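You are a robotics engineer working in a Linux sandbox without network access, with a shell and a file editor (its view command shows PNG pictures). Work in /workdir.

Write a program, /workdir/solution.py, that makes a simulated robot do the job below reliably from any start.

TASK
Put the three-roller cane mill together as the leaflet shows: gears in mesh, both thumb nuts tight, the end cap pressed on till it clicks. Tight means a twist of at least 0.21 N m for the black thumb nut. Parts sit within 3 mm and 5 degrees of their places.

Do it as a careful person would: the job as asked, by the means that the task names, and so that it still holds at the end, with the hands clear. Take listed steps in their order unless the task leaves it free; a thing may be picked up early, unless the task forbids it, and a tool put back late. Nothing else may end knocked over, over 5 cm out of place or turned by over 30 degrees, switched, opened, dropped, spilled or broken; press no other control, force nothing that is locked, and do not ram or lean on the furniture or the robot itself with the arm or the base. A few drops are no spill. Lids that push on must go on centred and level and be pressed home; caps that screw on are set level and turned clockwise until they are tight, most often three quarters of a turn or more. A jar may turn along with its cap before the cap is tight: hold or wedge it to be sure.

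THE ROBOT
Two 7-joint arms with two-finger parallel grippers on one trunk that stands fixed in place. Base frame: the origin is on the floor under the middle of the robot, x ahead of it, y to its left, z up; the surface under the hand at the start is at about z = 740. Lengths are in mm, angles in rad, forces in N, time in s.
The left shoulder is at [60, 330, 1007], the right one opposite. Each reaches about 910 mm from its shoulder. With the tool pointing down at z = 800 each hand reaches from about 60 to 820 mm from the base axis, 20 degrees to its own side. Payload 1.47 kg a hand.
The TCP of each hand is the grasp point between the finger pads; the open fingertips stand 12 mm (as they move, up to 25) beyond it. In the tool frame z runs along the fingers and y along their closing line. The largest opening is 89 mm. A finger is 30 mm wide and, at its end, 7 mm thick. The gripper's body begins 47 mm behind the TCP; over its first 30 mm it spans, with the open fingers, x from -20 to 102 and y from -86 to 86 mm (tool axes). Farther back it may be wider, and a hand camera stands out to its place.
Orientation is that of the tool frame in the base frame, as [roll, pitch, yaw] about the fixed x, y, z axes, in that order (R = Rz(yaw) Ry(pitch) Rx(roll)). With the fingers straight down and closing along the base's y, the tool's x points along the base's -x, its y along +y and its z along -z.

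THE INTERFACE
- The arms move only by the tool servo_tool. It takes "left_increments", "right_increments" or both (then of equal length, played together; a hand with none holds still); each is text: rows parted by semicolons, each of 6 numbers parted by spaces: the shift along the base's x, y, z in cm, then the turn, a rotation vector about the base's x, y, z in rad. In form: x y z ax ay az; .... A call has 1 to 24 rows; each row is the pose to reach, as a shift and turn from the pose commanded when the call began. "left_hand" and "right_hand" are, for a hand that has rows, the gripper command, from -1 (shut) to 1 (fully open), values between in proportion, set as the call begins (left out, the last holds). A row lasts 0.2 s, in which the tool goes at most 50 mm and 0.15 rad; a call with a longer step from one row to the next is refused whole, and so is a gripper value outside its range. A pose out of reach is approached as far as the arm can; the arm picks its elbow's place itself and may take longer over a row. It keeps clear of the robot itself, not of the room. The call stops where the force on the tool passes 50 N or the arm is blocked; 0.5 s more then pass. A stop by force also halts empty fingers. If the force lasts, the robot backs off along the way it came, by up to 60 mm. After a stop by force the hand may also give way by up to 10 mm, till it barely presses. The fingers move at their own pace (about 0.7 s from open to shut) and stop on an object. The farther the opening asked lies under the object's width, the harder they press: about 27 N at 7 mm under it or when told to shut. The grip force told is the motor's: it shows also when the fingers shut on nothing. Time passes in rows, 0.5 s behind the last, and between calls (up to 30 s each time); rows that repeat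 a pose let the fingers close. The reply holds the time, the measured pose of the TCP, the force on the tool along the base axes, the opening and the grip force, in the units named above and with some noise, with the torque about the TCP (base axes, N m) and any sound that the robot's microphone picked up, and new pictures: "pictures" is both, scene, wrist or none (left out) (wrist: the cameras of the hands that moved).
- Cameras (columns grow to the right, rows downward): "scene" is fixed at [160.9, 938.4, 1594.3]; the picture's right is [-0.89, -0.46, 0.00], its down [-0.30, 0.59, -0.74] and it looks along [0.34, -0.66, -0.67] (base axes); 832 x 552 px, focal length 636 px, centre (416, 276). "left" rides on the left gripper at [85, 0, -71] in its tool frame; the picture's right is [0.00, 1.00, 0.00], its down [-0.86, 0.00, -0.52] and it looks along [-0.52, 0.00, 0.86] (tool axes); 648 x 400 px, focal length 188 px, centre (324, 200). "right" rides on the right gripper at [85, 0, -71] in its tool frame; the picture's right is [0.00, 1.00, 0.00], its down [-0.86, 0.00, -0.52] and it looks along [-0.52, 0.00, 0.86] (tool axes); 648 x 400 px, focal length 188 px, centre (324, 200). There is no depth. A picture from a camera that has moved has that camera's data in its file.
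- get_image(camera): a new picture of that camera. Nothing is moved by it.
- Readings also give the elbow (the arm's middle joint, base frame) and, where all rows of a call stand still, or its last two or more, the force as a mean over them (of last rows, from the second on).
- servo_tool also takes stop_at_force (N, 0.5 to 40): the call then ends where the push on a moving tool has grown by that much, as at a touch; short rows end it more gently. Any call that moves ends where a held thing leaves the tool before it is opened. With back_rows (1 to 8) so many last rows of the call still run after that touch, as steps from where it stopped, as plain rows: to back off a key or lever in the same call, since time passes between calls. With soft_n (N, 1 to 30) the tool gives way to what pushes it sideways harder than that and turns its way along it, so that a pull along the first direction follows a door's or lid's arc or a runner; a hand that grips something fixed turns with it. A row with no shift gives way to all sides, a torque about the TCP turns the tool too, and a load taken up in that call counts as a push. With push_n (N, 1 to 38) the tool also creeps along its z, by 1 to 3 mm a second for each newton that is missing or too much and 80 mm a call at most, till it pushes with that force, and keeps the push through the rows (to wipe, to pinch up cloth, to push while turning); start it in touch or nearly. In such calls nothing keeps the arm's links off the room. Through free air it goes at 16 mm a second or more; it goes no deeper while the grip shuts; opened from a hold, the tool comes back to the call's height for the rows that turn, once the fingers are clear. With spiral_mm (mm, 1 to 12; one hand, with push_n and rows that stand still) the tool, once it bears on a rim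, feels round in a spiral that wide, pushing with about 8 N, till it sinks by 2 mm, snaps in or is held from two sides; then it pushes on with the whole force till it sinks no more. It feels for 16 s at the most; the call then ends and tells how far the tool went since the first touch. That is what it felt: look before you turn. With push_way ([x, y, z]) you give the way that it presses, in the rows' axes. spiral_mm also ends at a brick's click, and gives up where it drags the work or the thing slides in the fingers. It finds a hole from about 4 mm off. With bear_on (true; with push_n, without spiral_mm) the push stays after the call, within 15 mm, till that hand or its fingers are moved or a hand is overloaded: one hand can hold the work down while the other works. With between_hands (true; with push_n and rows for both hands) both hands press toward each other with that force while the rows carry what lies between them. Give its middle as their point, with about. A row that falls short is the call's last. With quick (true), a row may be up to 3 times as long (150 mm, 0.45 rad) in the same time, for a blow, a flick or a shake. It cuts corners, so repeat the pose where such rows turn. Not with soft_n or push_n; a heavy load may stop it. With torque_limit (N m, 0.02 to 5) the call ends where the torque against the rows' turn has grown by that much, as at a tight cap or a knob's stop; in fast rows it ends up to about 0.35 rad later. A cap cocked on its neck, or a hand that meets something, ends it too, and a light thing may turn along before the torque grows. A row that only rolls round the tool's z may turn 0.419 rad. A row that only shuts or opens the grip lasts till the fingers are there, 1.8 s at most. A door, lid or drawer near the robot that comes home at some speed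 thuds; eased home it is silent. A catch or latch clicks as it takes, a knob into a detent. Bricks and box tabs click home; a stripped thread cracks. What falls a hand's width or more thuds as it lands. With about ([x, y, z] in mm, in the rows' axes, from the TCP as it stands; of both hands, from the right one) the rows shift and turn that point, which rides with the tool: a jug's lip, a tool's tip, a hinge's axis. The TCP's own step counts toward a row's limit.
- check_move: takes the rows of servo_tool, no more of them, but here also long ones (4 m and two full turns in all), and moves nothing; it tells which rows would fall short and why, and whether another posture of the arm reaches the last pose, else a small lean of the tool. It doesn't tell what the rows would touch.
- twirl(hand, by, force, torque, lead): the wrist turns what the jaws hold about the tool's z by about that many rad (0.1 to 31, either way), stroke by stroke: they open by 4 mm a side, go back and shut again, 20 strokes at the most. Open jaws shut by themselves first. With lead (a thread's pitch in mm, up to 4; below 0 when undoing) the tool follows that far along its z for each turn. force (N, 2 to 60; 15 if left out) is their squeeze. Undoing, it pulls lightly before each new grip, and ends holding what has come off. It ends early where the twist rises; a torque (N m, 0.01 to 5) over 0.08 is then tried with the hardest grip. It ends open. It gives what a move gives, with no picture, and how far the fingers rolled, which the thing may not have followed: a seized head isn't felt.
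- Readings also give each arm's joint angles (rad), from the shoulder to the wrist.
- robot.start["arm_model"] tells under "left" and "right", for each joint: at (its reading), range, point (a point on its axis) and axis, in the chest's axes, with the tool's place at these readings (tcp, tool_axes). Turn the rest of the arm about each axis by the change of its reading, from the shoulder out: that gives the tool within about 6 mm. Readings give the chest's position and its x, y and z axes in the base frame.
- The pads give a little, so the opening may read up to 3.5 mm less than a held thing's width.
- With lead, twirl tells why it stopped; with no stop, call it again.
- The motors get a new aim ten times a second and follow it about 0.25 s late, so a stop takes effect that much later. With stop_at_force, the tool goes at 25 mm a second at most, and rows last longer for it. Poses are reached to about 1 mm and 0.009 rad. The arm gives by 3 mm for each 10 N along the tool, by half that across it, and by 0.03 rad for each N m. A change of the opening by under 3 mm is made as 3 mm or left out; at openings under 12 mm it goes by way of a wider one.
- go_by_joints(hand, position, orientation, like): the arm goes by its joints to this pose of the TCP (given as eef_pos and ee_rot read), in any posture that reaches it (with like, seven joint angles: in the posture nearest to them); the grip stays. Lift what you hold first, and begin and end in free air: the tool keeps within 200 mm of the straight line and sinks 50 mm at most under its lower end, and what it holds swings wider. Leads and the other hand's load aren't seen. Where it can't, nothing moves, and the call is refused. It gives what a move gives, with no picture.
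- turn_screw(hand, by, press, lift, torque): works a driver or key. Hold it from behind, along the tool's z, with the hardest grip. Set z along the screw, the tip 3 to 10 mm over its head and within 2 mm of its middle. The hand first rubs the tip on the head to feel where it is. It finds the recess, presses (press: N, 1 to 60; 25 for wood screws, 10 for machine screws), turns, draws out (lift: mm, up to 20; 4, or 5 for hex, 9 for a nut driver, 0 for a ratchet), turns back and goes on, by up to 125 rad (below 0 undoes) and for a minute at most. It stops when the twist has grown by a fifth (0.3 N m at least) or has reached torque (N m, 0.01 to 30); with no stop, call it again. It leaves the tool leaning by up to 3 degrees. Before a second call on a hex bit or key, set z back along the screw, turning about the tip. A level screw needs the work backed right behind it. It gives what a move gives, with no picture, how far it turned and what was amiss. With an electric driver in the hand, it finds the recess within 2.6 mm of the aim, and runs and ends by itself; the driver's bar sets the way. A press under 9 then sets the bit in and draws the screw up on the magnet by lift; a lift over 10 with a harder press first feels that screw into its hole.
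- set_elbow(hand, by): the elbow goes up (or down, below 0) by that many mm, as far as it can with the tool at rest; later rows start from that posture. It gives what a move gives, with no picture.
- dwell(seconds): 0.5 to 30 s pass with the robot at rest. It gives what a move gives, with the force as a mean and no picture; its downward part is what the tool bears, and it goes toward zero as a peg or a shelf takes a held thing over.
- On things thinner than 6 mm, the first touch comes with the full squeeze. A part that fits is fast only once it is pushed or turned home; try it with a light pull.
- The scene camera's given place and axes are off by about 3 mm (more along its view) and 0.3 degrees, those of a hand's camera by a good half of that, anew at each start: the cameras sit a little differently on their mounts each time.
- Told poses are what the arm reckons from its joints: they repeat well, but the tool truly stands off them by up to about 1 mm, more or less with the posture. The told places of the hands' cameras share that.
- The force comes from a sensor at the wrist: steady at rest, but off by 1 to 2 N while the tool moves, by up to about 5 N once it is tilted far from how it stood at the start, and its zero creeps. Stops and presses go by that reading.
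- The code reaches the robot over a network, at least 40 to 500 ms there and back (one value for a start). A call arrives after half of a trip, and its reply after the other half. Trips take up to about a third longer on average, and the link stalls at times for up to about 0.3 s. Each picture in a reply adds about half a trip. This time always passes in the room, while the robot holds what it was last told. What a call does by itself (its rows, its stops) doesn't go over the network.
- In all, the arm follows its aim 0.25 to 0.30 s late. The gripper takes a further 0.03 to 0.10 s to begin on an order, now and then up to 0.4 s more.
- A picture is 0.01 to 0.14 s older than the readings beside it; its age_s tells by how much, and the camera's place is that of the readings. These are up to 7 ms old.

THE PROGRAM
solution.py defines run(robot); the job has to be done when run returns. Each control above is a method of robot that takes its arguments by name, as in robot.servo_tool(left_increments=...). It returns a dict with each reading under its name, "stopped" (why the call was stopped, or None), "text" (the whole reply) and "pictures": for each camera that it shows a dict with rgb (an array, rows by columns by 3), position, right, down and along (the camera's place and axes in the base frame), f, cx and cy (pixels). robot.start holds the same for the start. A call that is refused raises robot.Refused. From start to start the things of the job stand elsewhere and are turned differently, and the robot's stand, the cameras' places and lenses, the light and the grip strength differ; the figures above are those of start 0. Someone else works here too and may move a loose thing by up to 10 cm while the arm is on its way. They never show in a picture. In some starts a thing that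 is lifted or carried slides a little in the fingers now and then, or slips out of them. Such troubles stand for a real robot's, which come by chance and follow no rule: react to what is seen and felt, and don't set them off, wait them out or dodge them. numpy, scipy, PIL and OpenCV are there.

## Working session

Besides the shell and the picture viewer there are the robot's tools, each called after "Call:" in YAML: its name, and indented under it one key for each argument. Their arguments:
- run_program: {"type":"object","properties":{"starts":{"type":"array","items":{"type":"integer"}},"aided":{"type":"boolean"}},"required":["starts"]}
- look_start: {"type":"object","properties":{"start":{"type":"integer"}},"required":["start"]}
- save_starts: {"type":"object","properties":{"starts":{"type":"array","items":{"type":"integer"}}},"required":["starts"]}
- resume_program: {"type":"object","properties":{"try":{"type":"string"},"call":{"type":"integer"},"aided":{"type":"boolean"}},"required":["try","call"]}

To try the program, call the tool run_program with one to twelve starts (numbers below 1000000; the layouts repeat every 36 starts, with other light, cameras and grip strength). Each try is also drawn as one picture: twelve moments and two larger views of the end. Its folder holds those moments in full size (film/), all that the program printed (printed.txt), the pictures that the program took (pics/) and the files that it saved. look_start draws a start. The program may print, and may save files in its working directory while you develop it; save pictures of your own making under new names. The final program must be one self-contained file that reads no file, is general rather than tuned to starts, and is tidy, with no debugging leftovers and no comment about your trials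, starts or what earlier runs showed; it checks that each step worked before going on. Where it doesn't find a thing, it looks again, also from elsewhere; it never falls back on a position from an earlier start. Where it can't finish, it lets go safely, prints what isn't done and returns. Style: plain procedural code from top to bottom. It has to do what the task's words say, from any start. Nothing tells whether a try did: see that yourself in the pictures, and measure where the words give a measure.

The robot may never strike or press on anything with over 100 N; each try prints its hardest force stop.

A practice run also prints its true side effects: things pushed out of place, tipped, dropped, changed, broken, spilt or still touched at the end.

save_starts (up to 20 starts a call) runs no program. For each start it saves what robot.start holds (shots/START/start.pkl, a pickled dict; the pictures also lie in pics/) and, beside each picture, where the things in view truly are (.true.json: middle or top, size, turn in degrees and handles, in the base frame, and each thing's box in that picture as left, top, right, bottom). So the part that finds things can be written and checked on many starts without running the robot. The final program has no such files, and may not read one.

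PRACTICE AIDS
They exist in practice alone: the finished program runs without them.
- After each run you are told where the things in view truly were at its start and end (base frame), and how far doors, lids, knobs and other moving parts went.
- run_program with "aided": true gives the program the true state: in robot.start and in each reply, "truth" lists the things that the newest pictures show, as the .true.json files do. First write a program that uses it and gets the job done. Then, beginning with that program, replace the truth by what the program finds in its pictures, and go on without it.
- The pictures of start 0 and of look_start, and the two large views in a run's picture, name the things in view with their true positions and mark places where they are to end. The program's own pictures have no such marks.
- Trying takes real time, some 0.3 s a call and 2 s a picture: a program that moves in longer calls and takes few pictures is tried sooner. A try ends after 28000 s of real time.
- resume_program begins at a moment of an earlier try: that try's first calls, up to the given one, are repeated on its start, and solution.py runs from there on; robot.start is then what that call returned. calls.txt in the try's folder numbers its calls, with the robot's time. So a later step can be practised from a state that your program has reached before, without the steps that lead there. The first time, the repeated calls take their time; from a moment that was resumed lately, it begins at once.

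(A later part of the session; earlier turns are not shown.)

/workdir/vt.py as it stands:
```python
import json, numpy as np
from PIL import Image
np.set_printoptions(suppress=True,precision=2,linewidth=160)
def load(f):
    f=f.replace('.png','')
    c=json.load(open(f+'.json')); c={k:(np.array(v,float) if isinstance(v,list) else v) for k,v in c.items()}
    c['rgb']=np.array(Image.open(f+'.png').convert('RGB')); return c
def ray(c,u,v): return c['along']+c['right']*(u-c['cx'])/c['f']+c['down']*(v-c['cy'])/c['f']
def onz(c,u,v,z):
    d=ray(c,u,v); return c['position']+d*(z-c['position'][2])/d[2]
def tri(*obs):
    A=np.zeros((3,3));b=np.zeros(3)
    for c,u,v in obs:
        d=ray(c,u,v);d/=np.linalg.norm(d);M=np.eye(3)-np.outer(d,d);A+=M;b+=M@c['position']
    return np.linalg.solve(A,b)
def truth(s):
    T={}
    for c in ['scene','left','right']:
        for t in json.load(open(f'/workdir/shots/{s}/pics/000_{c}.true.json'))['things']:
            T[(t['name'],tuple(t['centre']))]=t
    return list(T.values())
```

```bash
cd /workdir; cat src/50_move.py src/60_plan.py
```

```text
# ---------------------------------------------------------------- moving the arms

def learn_arm(hand, start):
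    model, chest = start['arm_model'][hand], np.array(start['chest position'])
    axes = np.array(model['axis'], float)
    ARMS[hand] = dict(at=np.array(model['at']), limits=np.array(model['range']), points=model['point'] + chest,
                      axes=axes / norm(axes, axis=1, keepdims=True), held=None,
                      tool=frame(model['tcp'] + chest, np.array(model['tool_axes']).T))
    ARMS[hand]['shoulder'] = ARMS[hand]['points'][0]


def forward(hand, joints):
    """The tool's poses for rows of joint angles, and the joints' places and axes."""
    arm, places, axes = ARMS[hand], [], []
    poses = np.tile(np.eye(4), (len(joints), 1, 1))
    for point, axis, angles in zip(arm['points'], arm['axes'], (joints - arm['at']).T):
        places.append(poses[:, :3, :3] @ point + poses[:, :3, 3])
        axes.append(poses[:, :3, :3] @ axis)
        step = np.tile(np.eye(4), (len(joints), 1, 1))
        step[:, :3, :3] = Rotation.from_rotvec(np.outer(angles, axis)).as_matrix()
        step[:, :3, 3] = point - step[:, :3, :3] @ point
        poses = poses @ step
    return poses @ arm['tool'], np.stack(places, 1), np.stack(axes, 1)


def solve_joints(hand, poses):
    """Joint angles for tool poses, with the elbow straight above the arm; nan where there are none."""
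    arm, poses = ARMS[hand], np.array(poses)
    way = poses[:, :3, 3] - 247 * poses[:, :3, 2] - arm['shoulder']
    joints = np.tile([0, 0.3, 0, 1.5, 0, 1.2, 0], (len(poses), 1))
    joints[:, 0] = np.arctan2(way[:, 1], way[:, 0]) * arm['axes'][0, 2]
    now, _, axes = forward(hand, joints)
    twist = now[:, :3, :3].transpose(0, 2, 1) @ poses[:, :3, :3]
    joints[:, 6] = np.arctan2(twist[:, 1, 0] - twist[:, 0, 1], twist[:, 0, 0] + twist[:, 1, 1]) * (axes[0, 6] @ now[0, :3, 2])
    for _ in range(16):
        now, places, axes = forward(hand, joints)
        error = np.c_[(poses - now)[:, :3, 3] / 300, np.cross(now[:, :3, :3], poses[:, :3, :3], axis=1).sum(2) / 2]
        moves = np.concatenate([np.cross(axes, now[:, None, :3, 3] - places) / 300, axes], 2)
        moves[:, 2] = 0
        change = (moves @ np.linalg.solve(moves.transpose(0, 2, 1) @ moves + 2e-3 * np.eye(6), error[..., None]))[..., 0]
        joints += change / np.maximum(1, np.abs(change).max(1, keepdims=True) / 0.4)
        joints[:, :6] = np.clip(joints[:, :6], arm['limits'][:6, 0] + 0.04, arm['limits'][:6, 1] - 0.04)
    joints[:, 6] = wrap(joints[:, 6])
    joints[np.abs(error).max(1) > 3e-3] = np.nan
    return joints


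def spare_reach(hand, poses):
    """How much farther from the shoulder the wrist could be."""
    way, along = poses[..., :3, 3] - 247 * poses[..., :3, 2] - ARMS[hand]['shoulder'], poses[..., :3, 2]
    ahead = (way * along).sum(-1)
    return 642 - np.hypot(np.sqrt((way * way).sum(-1) - ahead ** 2) - 76, ahead)


def raised(hand, pose, height):
    """The pose at another height, drawn toward the shoulder as far as the arm's reach demands."""
    pose = shifted(pose, UP * (height - pose[2, 3]))
    inward = (ARMS[hand]['shoulder'] - pose[:3, 3]) * [1, 1, 0]
    for _ in range(100):
        if spare_reach(hand, pose) < 0:
            pose = shifted(pose, 3 * inward / norm(inward))
    return pose


def grown(heights, margin):
    size = 2 * round(margin * 2 / PLAN_STEP) + 1
    return cv2.dilate(heights, cv2.getStructuringElement(cv2.MORPH_ELLIPSE, (size, size)))


def clearance(points, poses, heights):
    """For each pose, how high the points that ride with it stay over a height map."""
    result = []
    for k in range(0, len(poses), 100):
        some = np.array(poses[k:k + 100])
        moved = points @ some[:, :3, :3].transpose(0, 2, 1) + some[:, None, :3, 3]
        result.append((moved[..., 2] - TABLE - heights[cells_of(moved)]).min(1))
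    return np.concatenate(result)


def act(control, **arguments):
    NOW['reading'] = getattr(NOW['robot'], control)(**arguments)
    NOW['calls'] = NOW.get('calls', 0) + 1  #DEV
    return NOW['reading']


def tool(hand):
    return tool_pose(NOW['reading'], hand)


def gap(hand):
    return NOW['reading'][hand + '_opening']


def laden_cloud(hand):
    """Points all over a hand and what it holds."""
    held = ARMS[hand]['held']
    return np.vstack([hand_cloud(gap(hand))] + ([apply(held['grip'], SHAPES[held['kind']]['cloud'][::3])] if held else []))


def follow(hand, poses, step=45.0, opening=None, **options):
    """Leads the tool through poses, step mm a row at the most. Returns why it was stopped, or None."""
    path = [tool(hand)]
    for pose in poses:
        last = path[-1]
        shift, turn = (pose - last)[:3, 3], rot_vector(pose[:3, :3] @ last[:3, :3].T)
        count = int(max(norm(shift) / step, norm(turn) / 0.125)) + 1
        path += [frame(last[:3, 3] + shift * k / count, rot(turn * k / count) @ last[:3, :3]) for k in range(1, count + 1)]
    if opening is not None:
        options[hand + '_hand'] = float(np.clip(2 * opening / FULL_OPENING - 1, -1, 1))
    for k in range(0, len(path) - 1, 24):
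        rows = [np.r_[(pose - path[k])[:3, 3] / 10, rot_vector(pose[:3, :3] @ path[k][:3, :3].T)] for pose in path[k + 1:k + 25]]
        options[hand + '_increments'] = '; '.join(' '.join('%.4f' % value for value in row) for row in rows)
        stopped = act('servo_tool', **options)['stopped']
        if stopped:
            break
    note('  follow', hand, len(path) - 1, tool(hand), 'err', (tool(hand) - path[-1])[:3, 3], 'F', NOW['reading'][hand + '_force'], 'op', gap(hand), NOW['reading'][hand + '_gripper_force'], 'q', np.round(NOW['reading'][hand + '_joint angles'], 1), stopped or '', extra_text())  #DEV
    return stopped


def set_fingers(hand, opening):
    follow(hand, [tool(hand)], opening=opening)


def travel(hand, goal, opening=None):
    """Goes up, across at a height that clears everything, and down to a pose in free air."""
    start, points = tool(hand), laden_cloud(hand)
    if opening is not None:
        points = np.vstack([points, hand_cloud(opening)])
    heights = grown(height_map(), 20)
    for level in np.arange(min(start[2, 3], goal[2, 3]), 1200, 20):
        legs = [[raised(hand, pose, z) for z in np.linspace(pose[2, 3], level, int((level - pose[2, 3]) / 45) + 2)]
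                if level > pose[2, 3] else [pose] for pose in (start, goal)]
        ends = solve_joints(hand, [legs[0][-1], legs[1][-1]])
        if np.isnan(ends).any():
            continue
        roll = NOW['reading'][hand + '_joint angles'][6]
        ends[0, 6] = roll + wrap(ends[0, 6] - roll)
        across = forward(hand, np.linspace(*ends, 41))[0]
        if clearance(points, across, heights).min() > 15:
            break
    else:
        raise RuntimeError('the %s arm finds no way' % hand)
    moves = np.diff(across, axis=0)
    count = int(40 * max(norm(moves[:, :3, 3], axis=1).max() / 44, norm(moves[:, :3, :3], axis=(1, 2)).max() / 0.17)) + 1
    across = list(forward(hand, np.linspace(*ends, count + 1))[0][1:-1])
    up = legs[0][1:] + legs[0][1:][-1:]
    down = legs[1][1:][-1:] + legs[1][::-1] + [goal]
    if follow(hand, up + across + down, opening=opening):
        raise RuntimeError('the %s arm was stopped on its way' % hand)
    if not arrived(hand, goal):
        raise RuntimeError('the %s arm fell short' % hand)


def arrived(hand, goal):
    miss = inv(goal) @ tool(hand)
    return norm(miss[:3, 3]) < 5 and norm(rot_vector(miss[:3, :3])) < 0.04


def look(hand):
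    picture = NOW['robot'].get_image(camera=hand)['pictures'][hand]
    NOW['calls'] = NOW.get('calls', 0) + 1  #DEV
    view = make_view(picture, hand, gap(hand))
    view['name'] = '%03d_%s' % (NOW['calls'], hand)  #DEV
    held = ARMS[hand]['held']
    if held:
        view['hand'].append((SHAPES[held['kind']], view['tool'] @ held['grip']))
    dev_view(view, hand)  #DEV
    return view


def outward(hand, place):
    way = place - ARMS[hand]['shoulder']
    return np.arctan2(way[1], way[0])


def park(hand):
    side = np.sign(ARMS[hand]['shoulder'][1])
    place = ARMS[hand]['shoulder'] + [290, 200 * side, 60]
    if norm(tool(hand)[:3, 3] - place) > 30:
        travel(hand, frame(place, hand_turn(outward(hand, place))))


# ---------------------------------------------------------------- choosing how to hold and where to put

def make_hold(width, floor, tilt=0.0, yaw=0.0, x=0.0, cost=0.0, seats=True):
    """A way to hold a part: by its width at x, the fingertips down to floor. grip is its pose in the tool frame."""
    tip, turn = finger_reach(width) + 1, hand_turn(yaw, tilt)
    pinch = turn @ [np.clip(-16 * tilt, -8, 8), 0, tip - 9]
    height = floor + (tip - 4) * np.cos(tilt) + 11 * abs(np.sin(tilt)) + 4
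    return dict(grip=inv(frame((x - pinch[0], -pinch[1], height), turn)), width=width, seats=seats,
                cost=cost + 4 * abs(tilt))


def side_hold(width, height, depth, tilt):
    """A hold about a round part's waist, from which it can be stood up if it lies."""
    turn = hand_turn(0, tilt)
    return dict(grip=inv(frame(UP * height - depth * turn[:, 2], turn)), width=width, seats=False, cost=4 + abs(tilt))


TILTS = (0.0, 0.25, 0.5, 0.7)
ROLLER_HOLDS = ([make_hold(16, 79, tilt) for tilt in TILTS]
                + [side_hold(45.6, 52, 7, tilt) for tilt in (-0.8, -0.95, 1.15)])
HOLDS = {
    'dark roller': ROLLER_HOLDS,
    'pale roller': ROLLER_HOLDS,
    'pillar': [make_hold(24, 52, tilt) for tilt in TILTS],
    'plate': [make_hold(40, 2, tilt, 0, x, abs(x) / 20, not tilt) for tilt in TILTS for x in (0, -30, 30)],
    'bush': [make_hold(32, 13.5)] + [make_hold(32, 8, tilt, seats=False) for tilt in TILTS[1:]],
    'nut': [make_hold(32, 3, tilt, seats=not tilt) for tilt in TILTS],
    'gear': [make_hold(54.8, 1.5, tilt, k * np.pi / 6, seats=not tilt) for tilt in TILTS for k in range(3)],
    'crank': [make_hold(30, 3, tilt, yaw, seats=not tilt) for tilt in TILTS for yaw in (0, np.pi)]
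    + [make_hold(22, 25, tilt, k * np.pi / 4, 120, 2, False) for tilt in TILTS for k in range(8)],
    'cap': [make_hold(22, 3, tilt, seats=not tilt) for tilt in TILTS],
}
SPARE_OPENING = 14


def alike(pose, period):
    """A part's pose, and those turned about its axis that are as good."""
    return [pose @ frame(turn=UP * a) for a in np.arange(0, 2 * np.pi - 0.01, period or np.pi / 12)]


def rate(hand, poses, points, heights, lift):
    """The cost of each tool pose, from its room among the heights and the arm's ease; inf if it can't be."""
    poses, costs = np.array(poses), np.full(len(poses), np.inf)
    above = poses.copy()
    above[:, 2, 3] += lift
    fit = np.flatnonzero((spare_reach(hand, poses) > 0) & (spare_reach(hand, above) > 0))
    if len(fit):
        joints = solve_joints(hand, poses[fit])
        fit, joints = (a[np.abs(joints[:, 6]) < 2.75] for a in (fit, joints))
    if len(fit):
        room = sum(clearance(points, poses[fit], grown(heights, margin)) > 0.3 for margin in (1.5, 4.5, 9, 15))
        roll, now = joints[:, 6], NOW['reading'][hand + '_joint angles'][6]
        costs[fit] = (np.array([np.inf, 9, 3, 1, 0])[room] + 0.2 * np.abs(roll - now) + np.maximum(0, np.abs(roll) - 2)
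                      + 0.7 * np.abs(joints[:, 4]) + 3 * np.maximum(0, joints[:, 3] - 2.7)
                      + np.maximum(0, 1 - spare_reach(hand, above[fit]) / 12))
    return costs


def best_of(hand, hold, poses, heights, lift, points=np.zeros((0, 3))):
    """The cheapest of a part's poses for a hand with that hold: its cost and the pose."""
    points = np.vstack([hand_cloud(hold['width'] + SPARE_OPENING), points])
    costs = rate(hand, [pose @ inv(hold['grip']) for pose in poses], points, heights, lift)
    return costs.min(), poses[costs.argmin()]


def best_pick(hand, hold, thing):
    return best_of(hand, hold, alike(thing['pose'], SHAPES[thing['kind']]['period']), height_map(thing), 50)


def best_seat(hand, hold, seats, heights):
    if not hold['seats']:
        return np.inf, None
    heights = heights.copy()
    own = apply(seats[0], cloud([cylinder(hold['width'] / 2, 0, 0)], 1.0))
    heights[cells_of(own)] = 0
    return best_of(hand, hold, seats, heights, mate_height(seats[0]) + 15 - seats[0][2, 3])


def mate_height(seat):
    """The height of what stands on the bed at a seat."""
    return TABLE + grown(height_map(*loose()), 9)[cells_of(seat[:3, 3])]


def loose():
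    return [thing for thing in THINGS if thing['kind'] != 'bed' and 'seat' not in thing]


def the_bed():
    return next(thing for thing in THINGS if thing['kind'] == 'bed')


def builder():
    """The hand nearest to the mill."""
    return min(HANDS, key=lambda hand: norm(ARMS[hand]['shoulder'] - the_bed()['pose'][:3, 3]))


def best_spot(hand, hold, kind, heights):
    """A clear place on the table where this hand can stand a part, for the builder to take it from above."""
    room = cv2.distanceTransform((heights[::2, ::2] == 0).astype(np.uint8), cv2.DIST_L2, 5) * PLAN_STEP
    near, far = (norm((PLAN - ARMS[h]['shoulder'])[..., :2], axis=2) for h in (builder(), hand))
    worth = np.minimum(room, 90) - np.maximum(0, near - 600) - np.maximum(0, 350 - near) - np.maximum(0, far - 600) / 4
    worth[(PLAN[..., 0] < 350) | (PLAN[..., 1] > 650) | (near > 660) | (room < 40)] = -np.inf
    points = apply(hold['grip'], SHAPES[kind]['cloud'][::3] + 2 * UP)
    best = np.inf, None
    for _ in range(12):
        cell = np.unravel_index(worth.argmax(), worth.shape)
        if best[0] < 3 or worth[cell] == -np.inf:
            break
        best = min(best, best_of(hand, hold, alike(frame(PLAN[cell]), 0), heights, 50, points), key=lambda b: b[0])
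        worth[norm(PLAN - PLAN[cell], axis=2) < 55] = -np.inf
    return best


def choose_hold(thing, seats, hands=HANDS):
    """The hand and hold that best get a thing to its seat, or else to a spot on the way: cost, hand, hold."""
    best, heights = (np.inf, None, None), height_map(thing)
    for hold in sorted(HOLDS[thing['kind']], key=lambda h: h['cost']):
        for hand in hands:
            cost = hold['cost'] + (hand != builder()) + hold.get('failed', 0)
            if cost < best[0]:
                cost += best_pick(hand, hold, thing)[0]
            if cost < best[0]:
                onward = best_seat(hand, hold, seats, heights)[0]
                if onward > 8 and cost + 8 < best[0]:
                    onward = min(onward, 8 + best_spot(hand, hold, thing['kind'], heights)[0])
                best = min(best, (cost + onward, hand, hold), key=lambda b: b[0])
    return best
```

```bash
cd /workdir; cat src/70_look.py src/80_job.py; cat dev.py
```

```text
# ---------------------------------------------------------------- keeping track of things

def survey(views=()):
    """Looks over the whole table from above for all that isn't known."""
    views = list(views)
    for hand, spots in (('right', [(570, -130)]), ('left', [(540, 110), (600, 400), (520, 650)])):
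        if hand == 'right' and not views:
            park('left')
        for x, y in spots:
            travel(hand, frame((x, y, 1060), hand_turn(0, 0.25)))
            views.append(look(hand))
        park(hand)
        views.append(look(hand))
    for kind in SHAPES:
        if lacking(kind):
            find(kind, views)


def mill_shape():
    """The bed with the parts that are fitted to it, as one shape."""
    solids, lines = list(SHAPES['bed']['solids']), list(SHAPES['bed']['lines'])
    for thing in THINGS:
        if 'seat' in thing:
            shape = SHAPES[thing['kind']]
            solids += [dict(solid, mid=apply(thing['seat'], solid['mid'])) for solid in shape['solids']]
            lines += [apply(thing['seat'], line) for line in shape['lines']]
    return dict(SHAPES['bed'], solids=solids, lines=lines, radius=200)


def move_mill(pose):
    the_bed()['pose'] = pose
    for thing in THINGS:
        if 'seat' in thing:
            thing['pose'] = pose @ thing['seat']


def fit_mill(views):
    """Measures where the mill stands."""
    shape, others = mill_shape(), [(SHAPES[thing['kind']], thing['pose']) for thing in loose()]
    before = the_bed()['pose']
    pose = shifted(before, UP * (TABLE - before[2, 3]))
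    pose, _ = search(shape, pose, views, shift_grid(steps(4.5, 1.5), steps(4.5, 1.5)), np.outer(steps(0.016, 0.008), UP), others)
    pose, share = refine(shape, pose, views, [3, 3, 1, 0, 0, 0.02], others)
    note('mill', pose, 'moved', (pose - before)[:3, 3], 'share', share, 'edges', edge_scores(shape, pose, views, [pose], others))  #DEV
    [dev_draw('mill', view, [(shape, pose)]) for view in views[-1:]]  #DEV
    move_mill(pose)


def fit_held(hand, views):
    """Measures how a part sits in the fingers."""
    held = ARMS[hand]['held']
    shape = SHAPES[held['kind']]
    if abs(gap(hand) - held['width']) > 4:
        raise RuntimeError('the %s slipped out of the fingers' % held['kind'])
    riding = []
    for view in views:
        pose = inv(view['tool']) @ view['pose']
        riding.append(dict(view, pose=pose, back=inv(pose), eye=pose[:3, 3], hand=[(view['hand'][0][0], np.eye(4))]))
    spread = [1.5, 0.3, 0.6, 0.002, 0.02 if shape['top'] > 50 else 0.004, 0.03 * (held['kind'] == 'gear')]
    grip, share = refine(shape, held['grip'], riding, spread)
    note('held', held['kind'], 'change', (grip - held['grip'])[:3, 3], np.degrees(rot_vector(grip[:3, :3] @ held['grip'][:3, :3].T)), 'share', share, 'edges', edge_scores(shape, grip, riding, [grip]))  #DEV
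    dev_draw('held', riding[-1], [(shape, grip)])  #DEV
    held['grip'] = grip


def look_from_above(hand, turn, target, height, opening=None):
    """A picture with the camera over a target, about height above it."""
    pose = frame(target + UP * height - turn @ ARMS[hand]['mount'][:3, 3], turn)
    points, heights = laden_cloud(hand), grown(height_map(), 15)
    if opening is not None:
        points = np.vstack([points, hand_cloud(opening)])
    poses = [raised(hand, pose, pose[2, 3] + up) for up in range(0, 300, 15)]
    fit = (clearance(points, poses, heights) > 15) & ~np.isnan(solve_joints(hand, poses)[:, 0])
    if not fit.any():
        raise RuntimeError('the %s hand gets no view' % hand)
    travel(hand, poses[fit.argmax()], opening)
    return look(hand)


# ---------------------------------------------------------------- handling parts

def seats_for(kind, x):
    """The poses in which a part is in its place on the bed."""
    bed = the_bed()['pose']
    yaw = np.pi / 12 if kind == 'gear' and x else 0.0
    return alike(bed @ upright(x, 0, SEAT_HEIGHTS[kind], yaw), min(np.pi, SHAPES[kind]['period']))


def nearest(poses, pose):
    return max(poses, key=lambda other: np.trace(other[:3, :3].T @ pose[:3, :3]))


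def pick(hand, thing, seats):
    """Looks closely at a thing and takes it up."""
    shape = SHAPES[thing['kind']]
    _, _, hold = choose_hold(thing, seats, [hand])
    grasp = best_pick(hand, hold, thing)[1] @ inv(hold['grip'])
    top = apply(thing['pose'], shape['cloud'])[:, 2].max()
    target = apply(thing['pose'], shape['middle'])
    views = [look_from_above(hand, grasp[:3, :3], target, top - target[2] + 140, hold['width'] + SPARE_OPENING)]
    before = thing['pose']  #DEV
    thing['pose'] = settle(shape, thing['pose'], views, bodies(thing))
    note('view A', thing['kind'], thing['pose'], (thing['pose'] - before)[:3, 3], likeness(shape, thing['pose'], views, bodies(thing)))  #DEV
    _, _, hold = choose_hold(thing, seats, [hand])
    thing['pose'] = best_pick(hand, hold, thing)[1]
    grasp = thing['pose'] @ inv(hold['grip'])
    rise = min(50, top + 12 - apply(grasp, hand_cloud(hold['width']))[:, 2].min())
    move_in(hand, shifted(grasp, UP * rise), hold['width'] + SPARE_OPENING, thing)
    views.append(look(hand))
    before = thing['pose']  #DEV
    thing['pose'] = settle(shape, thing['pose'], views, bodies(thing), reach=0, swing=0)
    note('view B', thing['kind'], thing['pose'], (thing['pose'] - before)[:3, 3], likeness(shape, thing['pose'], views, bodies(thing)))  #DEV
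    [dev_draw('pick', view, [(shape, thing['pose'])]) for view in views]  #DEV
    thing['pose'] = nearest(alike(thing['pose'], shape['period']), grasp @ hold['grip'])
    grasp = thing['pose'] @ inv(hold['grip'])
    if follow(hand, [shifted(grasp, UP * rise)] + [grasp], 4, stop_at_force=6):
        raise RuntimeError('the fingers met something beside the %s' % thing['kind'])
    follow(hand, [grasp] * 2, opening=hold['width'] - 9)
    grip = inv(tool(hand)) @ thing['pose']
    grip[1, 3] = hold['grip'][1, 3]
    if abs(gap(hand) - hold['width']) > 4:
        raise RuntimeError('the fingers missed the %s' % thing['kind'])
    THINGS[:] = [other for other in THINGS if other is not thing]
    ARMS[hand]['held'] = dict(hold, kind=thing['kind'], grip=grip)
    follow(hand, [shifted(tool(hand), UP * 12)], 6)


def move_in(hand, goal, opening=None, *but):
    """Goes to a pose close to things: straight if that is clear, else over them."""
    points, start = laden_cloud(hand), tool(hand)
    shift, turn = (goal - start)[:3, 3], rot_vector(goal[:3, :3] @ start[:3, :3].T)
    if norm(turn) < 0.6 and norm(shift) < 200 and (opening is None or abs(opening - gap(hand)) < 4):
        for via in (frame(start[:3, 3] + shift * [1, 1, 0.5], goal[:3, :3]), frame(start[:3, 3] + shift * [1, 1, 0], goal[:3, :3])):
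            path = [frame(start[:3, 3] + (via - start)[:3, 3] * k, rot(turn * k) @ start[:3, :3]) for k in np.linspace(0, 1, 12)]
            if clearance(points, path, grown(height_map(), 8)).min() > 5 and spare_reach(hand, via) > 0:
                if follow(hand, [via, via, goal, goal], 30) or not arrived(hand, goal):
                    raise RuntimeError('the %s arm was stopped on its way' % hand)
                return
    travel(hand, goal, opening)


def let_go(hand, **facts):
    """Opens the fingers and draws them up. Returns the thing that was held."""
    held = ARMS[hand]['held']
    thing = dict(kind=held['kind'], pose=tool(hand) @ held['grip'], **facts)
    follow(hand, [tool(hand)] * 2, opening=held['width'] + SPARE_OPENING)
    ARMS[hand]['held'] = None
    THINGS.append(thing)
    follow(hand, [raised(hand, tool(hand), tool(hand)[2, 3] + 50)], 20)
    return thing


def set_down(hand):
    """Stands the held part on a clear spot of the table."""
    held = ARMS[hand]['held']
    _, spot = best_spot(hand, held, held['kind'], height_map())
    if spot is None:
        raise RuntimeError('there is no room to stand the %s' % held['kind'])
    travel(hand, shifted(spot @ inv(held['grip']), UP * 40))
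    fit_held(hand, [look(hand)])
    goal = spot @ inv(held['grip'])
    follow(hand, [shifted(goal, UP * 6)], 20)
    follow(hand, [shifted(goal, -UP * 3)], 1.0, stop_at_force=3)
    let_go(hand)


def aim(hand, x):
    """Brings the held part over its seat, measuring both. Returns the seat."""
    held = ARMS[hand]['held']
    kind = held['kind']
    _, seat = best_seat(hand, held, seats_for(kind, x), height_map())
    turn, mate = (seat @ inv(held['grip']))[:3, :3], mate_height(seat)
    views = []
    for aside in (70, -70) if kind == 'plate' else (0,):
        views.append(look_from_above(hand, turn, np.r_[seat[:2, 3], mate] + aside * turn[:, 1], 100))
    fit_mill(views)
    fit_held(hand, views)
    seat = nearest(seats_for(kind, x), seat)
    move_in(hand, shifted(seat @ inv(held['grip']), UP * (mate + 15 - seat[2, 3])))
    views.append(look(hand))
    fit_mill(views)
    fit_held(hand, views)
    return nearest(seats_for(kind, x), seat)


def push_in(hand, seat):
    held = ARMS[hand]['held']
    goal = seat @ inv(held['grip'])
    mate = mate_height(seat)
    follow(hand, [shifted(goal, UP * (mate + 5 - seat[2, 3]))], 5)
    for _ in range(3):
        stopped = follow(hand, [shifted(goal, -UP * 3)], 2.0, stop_at_force=5)
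        left = tool(hand)[2, 3] - goal[2, 3]
        note('PUSH', held['kind'], 'left', left, 'side', (tool(hand) - goal)[:2, 3])  #DEV
        if left < 2.5:
            return True
        follow(hand, [tool(hand)] * 4, push_n=10, spiral_mm=4, push_way=[0, 0, -1])
        note('SPIRAL', 'left', tool(hand)[2, 3] - goal[2, 3], 'side', (tool(hand) - goal)[:2, 3])  #DEV
        goal[:2, 3] = tool(hand)[:2, 3]
    return False


def do_step(kind, x):
    for _ in range(3):
        seats = seats_for(kind, x)
        plans = [(*choose_hold(thing, seats), thing) for thing in loose() if thing['kind'] == kind]
        cost, hand, hold, thing = min(plans, key=lambda plan: plan[0])
        note('STEP', kind, x, 'cost', cost, hand, hold['cost'], thing['pose'])  #DEV
        park(HANDS[hand == 'left'])
        pick(hand, thing, seats)
        if best_seat(hand, ARMS[hand]['held'], seats, height_map())[0] < np.inf:
            break
        set_down(hand)
    seat = aim(hand, x)
    if not push_in(hand, seat):
        raise RuntimeError('stuck')
    let_go(hand, seat=inv(the_bed()['pose']) @ seat)
    move_mill(the_bed()['pose'])
    dev_draw('done', look(hand), [(mill_shape(), the_bed()['pose'])])  #DEV


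def run(robot):
    NOW.update(robot=robot, reading=robot.start)
    for hand in HANDS:
        learn_arm(hand, robot.start)
        calibrate(hand, robot.start)
    survey([make_view(robot.start['pictures'][hand], hand, gap(hand)) for hand in HANDS])
    for kind, x in STEPS[:9]:
        do_step(kind, x)
# offline harness: loads the program's sources
import os
os.environ['OMP_NUM_THREADS']=os.environ['OPENBLAS_NUM_THREADS']='1'
import glob,pickle,json,time,sys
from vt import load,truth
for _f in sorted(glob.glob('/workdir/src/*.py')): exec(compile(open(_f).read(),_f,'exec'))
np.set_printoptions(suppress=True,precision=2,linewidth=170)
KIND={'red mill bed':'bed','pale short roller':'pale roller','dark long roller':'dark roller','brass bush':'bush','yellow gear':'gear','aluminium pillar':'pillar','red bridge plate':'plate','mill crank':'crank','black thumb nut':'nut','green end cap':'cap','wooden rest block':'block'}
def setup(s):
    st=pickle.load(open(f'/workdir/shots/{s}/start.pkl','rb'))
    for h in HANDS: ARMS[h]={}; calibrate(h,st)
    return st
def pview(f,op=88.8):
    return make_view(load(f),'left' if 'left' in f.split('/')[-1] else 'right',op)
def draw(view,bodies,zoom=3,pad=12,full=False):
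    P=[project(view,outline(s,p,view)[0]) for s,p in bodies]; P=np.vstack(P+[np.zeros((0,2))])
    if full or not len(P): lo,hi=np.array([0,0]),view['size']
    else: lo=np.maximum(P.min(0)-pad,0).astype(int);hi=np.minimum(P.max(0)+pad,view['size']).astype(int)
    im=(255*(np.clip(view['image'][lo[1]:hi[1],lo[0]:hi[0]],0,255)/255)**.75).astype(np.uint8); z=min(zoom,1300/im.shape[1]); im=cv2.resize(im,None,fx=z,fy=z,interpolation=cv2.INTER_CUBIC)
    for p in P: 
        q=np.round((p-lo+.5)*z-.5).astype(int); im[max(q[1],0):q[1]+(2 if z>2.5 else 1),max(q[0],0):q[0]+(2 if z>2.5 else 1)]=(0,255,255)
    return im
def sheet(ims,f='v/m.png',W=1500):
    x=y=h=0;pl=[]
    for i in ims:
        if x+i.shape[1]>W: x=0;y+=h;h=0
        pl.append((x,y));x+=i.shape[1];h=max(h,i.shape[0])
    S=np.zeros((y+h,W,3),np.uint8)
    for i,(x,y) in zip(ims,pl): S[y:y+i.shape[0],x:x+i.shape[1]]=i
    cv2.imwrite(f,S[...,::-1])
def ortho(view,z=TABLE,res=1.5,x=(150,1000),y=(-450,900)):
    X,Y=np.meshgrid(np.arange(*x,res),np.arange(*y,res),indexing='ij')
    return sample(view['image'],project(view,np.dstack([X,Y,X*0+z])))
def true_things(s,T=None):
    out=[]
    for t in (T or truth(s)):
        k=KIND[t['name']]; c=np.array(t['centre'],float); y=np.radians(t['yaw'])
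        if k=='crank': p=upright(*c,y)@frame(turn=(0,np.radians(t['tilt']),0))@frame((-58,0,-31))
        elif t['tilt']>45: p=None
        else: p=upright(c[0],c[1],t['foot_top_z'][0],y)
        out.append(dict(kind=k,pose=p,centre=c,yaw=y,tilt=t['tilt']))
    return out
```

Call:
run_program:
  starts: [0,3,5,7]
  aided: true

```text
start 0: the program crashed; ended at 160 s after 48 calls; force stops 0; side effects: cm roller0 is still touched; picture: runs/007_start0/film.png
truly, at the start (base frame, mm): red mill bed middle [607.0, 176.0, 798.0], turned -87.0 degrees; pale short roller middle [438.0, 569.0, 799.0], turned -66.0 degrees; brass bush middle [535.0, 401.0, 751.0], turned 171.0 degrees; yellow gear middle [462.0, -23.0, 746.0], turned 160.0 degrees; dark long roller middle [519.0, 474.0, 810.0], turned 20.0 degrees; brass bush middle [591.0, 579.0, 751.0], turned -174.0 degrees; yellow gear middle [721.0, -83.0, 746.0], turned 147.0 degrees; pale short roller middle [761.0, 265.0, 799.0], turned 178.0 degrees; brass bush middle [732.0, 488.0, 751.0], turned 123.0 degrees; yellow gear middle [726.0, -235.0, 746.0], turned -122.0 degrees; aluminium pillar middle [518.0, 196.0, 777.0], turned -143.0 degrees; aluminium pillar middle [671.0, 663.0, 777.0], turned -87.0 degrees; red bridge plate middle [399.0, 360.0, 747.0], turned 106.0 degrees; mill crank middle [422.0, 105.0, 767.0], turned 85.0 degrees; black thumb nut middle [484.0, 140.0, 747.0], turned -32.0 degrees; black thumb nut middle [573.0, -127.0, 747.0], turned 101.0 degrees
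truly, at the end (base frame, mm): red mill bed middle [607.0, 176.0, 798.0], turned -87.0 degrees; pale short roller middle [609.0, 129.0, 816.0], turned -156.0 degrees; brass bush middle [535.0, 401.0, 751.0], turned 171.0 degrees; yellow gear middle [462.0, -23.0, 746.0], turned 160.0 degrees; dark long roller middle [607.0, 176.0, 826.0], turned -22.0 degrees; brass bush middle [591.0, 579.0, 751.0], turned -174.0 degrees; yellow gear middle [721.0, -83.0, 746.0], turned 147.0 degrees; pale short roller middle [761.0, 265.0, 799.0], turned 178.0 degrees; brass bush middle [732.0, 488.0, 751.0], turned 123.0 degrees; yellow gear middle [726.0, -235.0, 746.0], turned -122.0 degrees; aluminium pillar middle [518.0, 196.0, 777.0], turned -143.0 degrees; aluminium pillar middle [671.0, 663.0, 777.0], turned -87.0 degrees; red bridge plate middle [399.0, 360.0, 747.0], turned 106.0 degrees; mill crank middle [422.0, 105.0, 767.0], turned 85.0 degrees; black thumb nut middle [484.0, 140.0, 747.0], turned -32.0 degrees; black thumb nut middle [573.0, -127.0, 747.0], turned 101.0 degrees
Traceback (most recent call last):
  File "solution.py", line 1204, in run
    do_step(kind, x)
    ~~~~~~~^^^^^^^^^
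  File "solution.py", line 1191, in do_step
    raise RuntimeError('stuck')
RuntimeError: stuck

start 3: the program crashed; ended at 116 s after 32 calls; force stops 0; side effects: cm roller1 is still touched; picture: runs/007_start3/film.png
truly, at the start (base frame, mm): red mill bed middle [532.0, 103.0, 798.0], turned -89.0 degrees; pale short roller middle [521.0, 308.0, 799.0], turned 11.0 degrees; brass bush middle [378.0, 458.0, 751.0], turned 116.0 degrees; yellow gear middle [662.0, 69.0, 746.0], turned -54.0 degrees; dark long roller middle [478.0, 380.0, 810.0], turned -175.0 degrees; brass bush middle [524.0, 486.0, 751.0], turned -116.0 degrees; yellow gear middle [555.0, -115.0, 746.0], turned 41.0 degrees; pale short roller middle [748.0, 526.0, 799.0], turned -80.0 degrees; brass bush middle [684.0, 331.0, 751.0], turned 84.0 degrees; yellow gear middle [685.0, -333.0, 746.0], turned -110.0 degrees; aluminium pillar middle [682.0, 275.0, 777.0], turned 108.0 degrees; aluminium pillar middle [651.0, 216.0, 777.0], turned 158.0 degrees; red bridge plate middle [413.0, 115.0, 747.0], turned -88.0 degrees; mill crank middle [417.0, -73.0, 767.0], turned 175.0 degrees; black thumb nut middle [326.0, 109.0, 747.0], turned -175.0 degrees; black thumb nut middle [537.0, -192.0, 747.0], turned 49.0 degrees
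truly, at the end (base frame, mm): red mill bed middle [532.0, 103.0, 798.0], turned -89.0 degrees; pale short roller middle [521.0, 308.0, 799.0], turned 11.0 degrees; brass bush middle [378.0, 458.0, 751.0], turned 116.0 degrees; yellow gear middle [662.0, 69.0, 746.0], turned -54.0 degrees; dark long roller middle [535.0, 102.0, 827.0], turned 159.0 degrees; brass bush middle [524.0, 486.0, 751.0], turned -116.0 degrees; yellow gear middle [555.0, -115.0, 746.0], turned 41.0 degrees; pale short roller middle [748.0, 526.0, 799.0], turned -80.0 degrees; brass bush middle [684.0, 331.0, 751.0], turned 84.0 degrees; yellow gear middle [685.0, -333.0, 746.0], turned -110.0 degrees; aluminium pillar middle [682.0, 275.0, 777.0], turned 108.0 degrees; aluminium pillar middle [651.0, 216.0, 777.0], turned 158.0 degrees; red bridge plate middle [413.0, 115.0, 747.0], turned -88.0 degrees; mill crank middle [417.0, -73.0, 767.0], turned 175.0 degrees; black thumb nut middle [326.0, 109.0, 747.0], turned -175.0 degrees; black thumb nut middle [537.0, -192.0, 747.0], turned 49.0 degrees
Traceback (most recent call last):
  File "solution.py", line 1204, in run
    do_step(kind, x)
    ~~~~~~~^^^^^^^^^
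  File "solution.py", line 1191, in do_step
    raise RuntimeError('stuck')
RuntimeError: stuck

start 5: the program crashed; ended at 121 s after 32 calls; force stops 0; side effects: cm roller1 is still touched; picture: runs/007_start5/film.png
truly, at the start (base frame, mm): red mill bed middle [577.0, 124.0, 798.0], turned -80.0 degrees; pale short roller middle [569.0, 475.0, 799.0], turned 171.0 degrees; brass bush middle [731.0, 94.0, 751.0], turned 91.0 degrees; yellow gear middle [705.0, -88.0, 746.0], turned 2.0 degrees; dark long roller middle [857.0, 433.0, 810.0], turned -178.0 degrees; brass bush middle [469.0, 299.0, 751.0], turned 96.0 degrees; yellow gear middle [809.0, -203.0, 746.0], turned 72.0 degrees; pale short roller middle [420.0, 498.0, 799.0], turned 43.0 degrees; brass bush middle [783.0, 601.0, 751.0], turned 38.0 degrees; yellow gear middle [654.0, -266.0, 746.0], turned 79.0 degrees; aluminium pillar middle [746.0, 363.0, 777.0], turned -61.0 degrees; aluminium pillar middle [720.0, 245.0, 777.0], turned 32.0 degrees; red bridge plate middle [442.0, 131.0, 747.0], turned 86.0 degrees; mill crank middle [503.0, -159.0, 771.0], turned -56.0 degrees; black thumb nut middle [605.0, -124.0, 747.0], turned -43.0 degrees; black thumb nut middle [725.0, 162.0, 747.0], turned -104.0 degrees
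truly, at the end (base frame, mm): red mill bed middle [577.0, 124.0, 798.0], turned -80.0 degrees; pale short roller middle [569.0, 475.0, 799.0], turned 171.0 degrees; brass bush middle [731.0, 94.0, 751.0], turned 91.0 degrees; yellow gear middle [705.0, -88.0, 746.0], turned 2.0 degrees; dark long roller middle [578.0, 125.0, 826.0], turned 169.0 degrees; brass bush middle [469.0, 299.0, 751.0], turned 96.0 degrees; yellow gear middle [809.0, -203.0, 746.0], turned 72.0 degrees; pale short roller middle [420.0, 498.0, 799.0], turned 43.0 degrees; brass bush middle [783.0, 601.0, 751.0], turned 38.0 degrees; yellow gear middle [654.0, -266.0, 746.0], turned 79.0 degrees; aluminium pillar middle [746.0, 363.0, 777.0], turned -61.0 degrees; aluminium pillar middle [720.0, 245.0, 777.0], turned 32.0 degrees; red bridge plate middle [442.0, 131.0, 747.0], turned 86.0 degrees; mill crank middle [503.0, -159.0, 771.0], turned -56.0 degrees; black thumb nut middle [605.0, -124.0, 747.0], turned -43.0 degrees; black thumb nut middle [725.0, 162.0, 747.0], turned -104.0 degrees
Traceback (most recent call last):
  File "solution.py", line 1204, in run
    do_step(kind, x)
    ~~~~~~~^^^^^^^^^
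  File "solution.py", line 1191, in do_step
    raise RuntimeError('stuck')
RuntimeError: stuck

start 7: the program crashed; ended at 153 s after 48 calls; force stops 0; side effects: cm roller2 is still touched; picture: runs/007_start7/film.png
truly, at the start (base frame, mm): red mill bed middle [531.0, 297.0, 798.0], turned -96.0 degrees; pale short roller middle [496.0, 523.0, 799.0], turned -11.0 degrees; brass bush middle [397.0, 631.0, 751.0], turned 0.0 degrees; yellow gear middle [695.0, 67.0, 746.0], turned 44.0 degrees; dark long roller middle [574.0, 805.0, 810.0], turned 98.0 degrees; brass bush middle [517.0, 652.0, 751.0], turned -100.0 degrees; yellow gear middle [548.0, 17.0, 746.0], turned 49.0 degrees; pale short roller middle [693.0, 302.0, 799.0], turned 72.0 degrees; brass bush middle [678.0, 505.0, 751.0], turned -68.0 degrees; yellow gear middle [675.0, 181.0, 746.0], turned 90.0 degrees; aluminium pillar middle [321.0, 371.0, 777.0], turned 90.0 degrees; aluminium pillar middle [379.0, 575.0, 777.0], turned 168.0 degrees; red bridge plate middle [379.0, 292.0, 747.0], turned -92.0 degrees; mill crank middle [413.0, 60.0, 767.0], turned -14.0 degrees; black thumb nut middle [649.0, 419.0, 747.0], turned -157.0 degrees; black thumb nut middle [587.0, -107.0, 747.0], turned -103.0 degrees
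truly, at the end (base frame, mm): red mill bed middle [531.0, 297.0, 798.0], turned -96.0 degrees; pale short roller middle [496.0, 523.0, 799.0], turned -11.0 degrees; brass bush middle [397.0, 631.0, 751.0], turned 0.0 degrees; yellow gear middle [695.0, 67.0, 746.0], turned 44.0 degrees; dark long roller middle [531.0, 297.0, 826.0], turned 64.0 degrees; brass bush middle [517.0, 652.0, 751.0], turned -100.0 degrees; yellow gear middle [548.0, 17.0, 746.0], turned 49.0 degrees; pale short roller middle [527.0, 249.0, 816.0], turned 119.0 degrees; brass bush middle [678.0, 505.0, 751.0], turned -68.0 degrees; yellow gear middle [675.0, 181.0, 746.0], turned 90.0 degrees; aluminium pillar middle [321.0, 371.0, 777.0], turned 90.0 degrees; aluminium pillar middle [379.0, 575.0, 777.0], turned 168.0 degrees; red bridge plate middle [379.0, 292.0, 747.0], turned -92.0 degrees; mill crank middle [413.0, 60.0, 767.0], turned -14.0 degrees; black thumb nut middle [649.0, 419.0, 747.0], turned -157.0 degrees; black thumb nut middle [587.0, -107.0, 747.0], turned -103.0 degrees
Traceback (most recent call last):
  File "solution.py", line 1204, in run
    do_step(kind, x)
    ~~~~~~~^^^^^^^^^
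  File "solution.py", line 1191, in do_step
    raise RuntimeError('stuck')
RuntimeError: stuck
```

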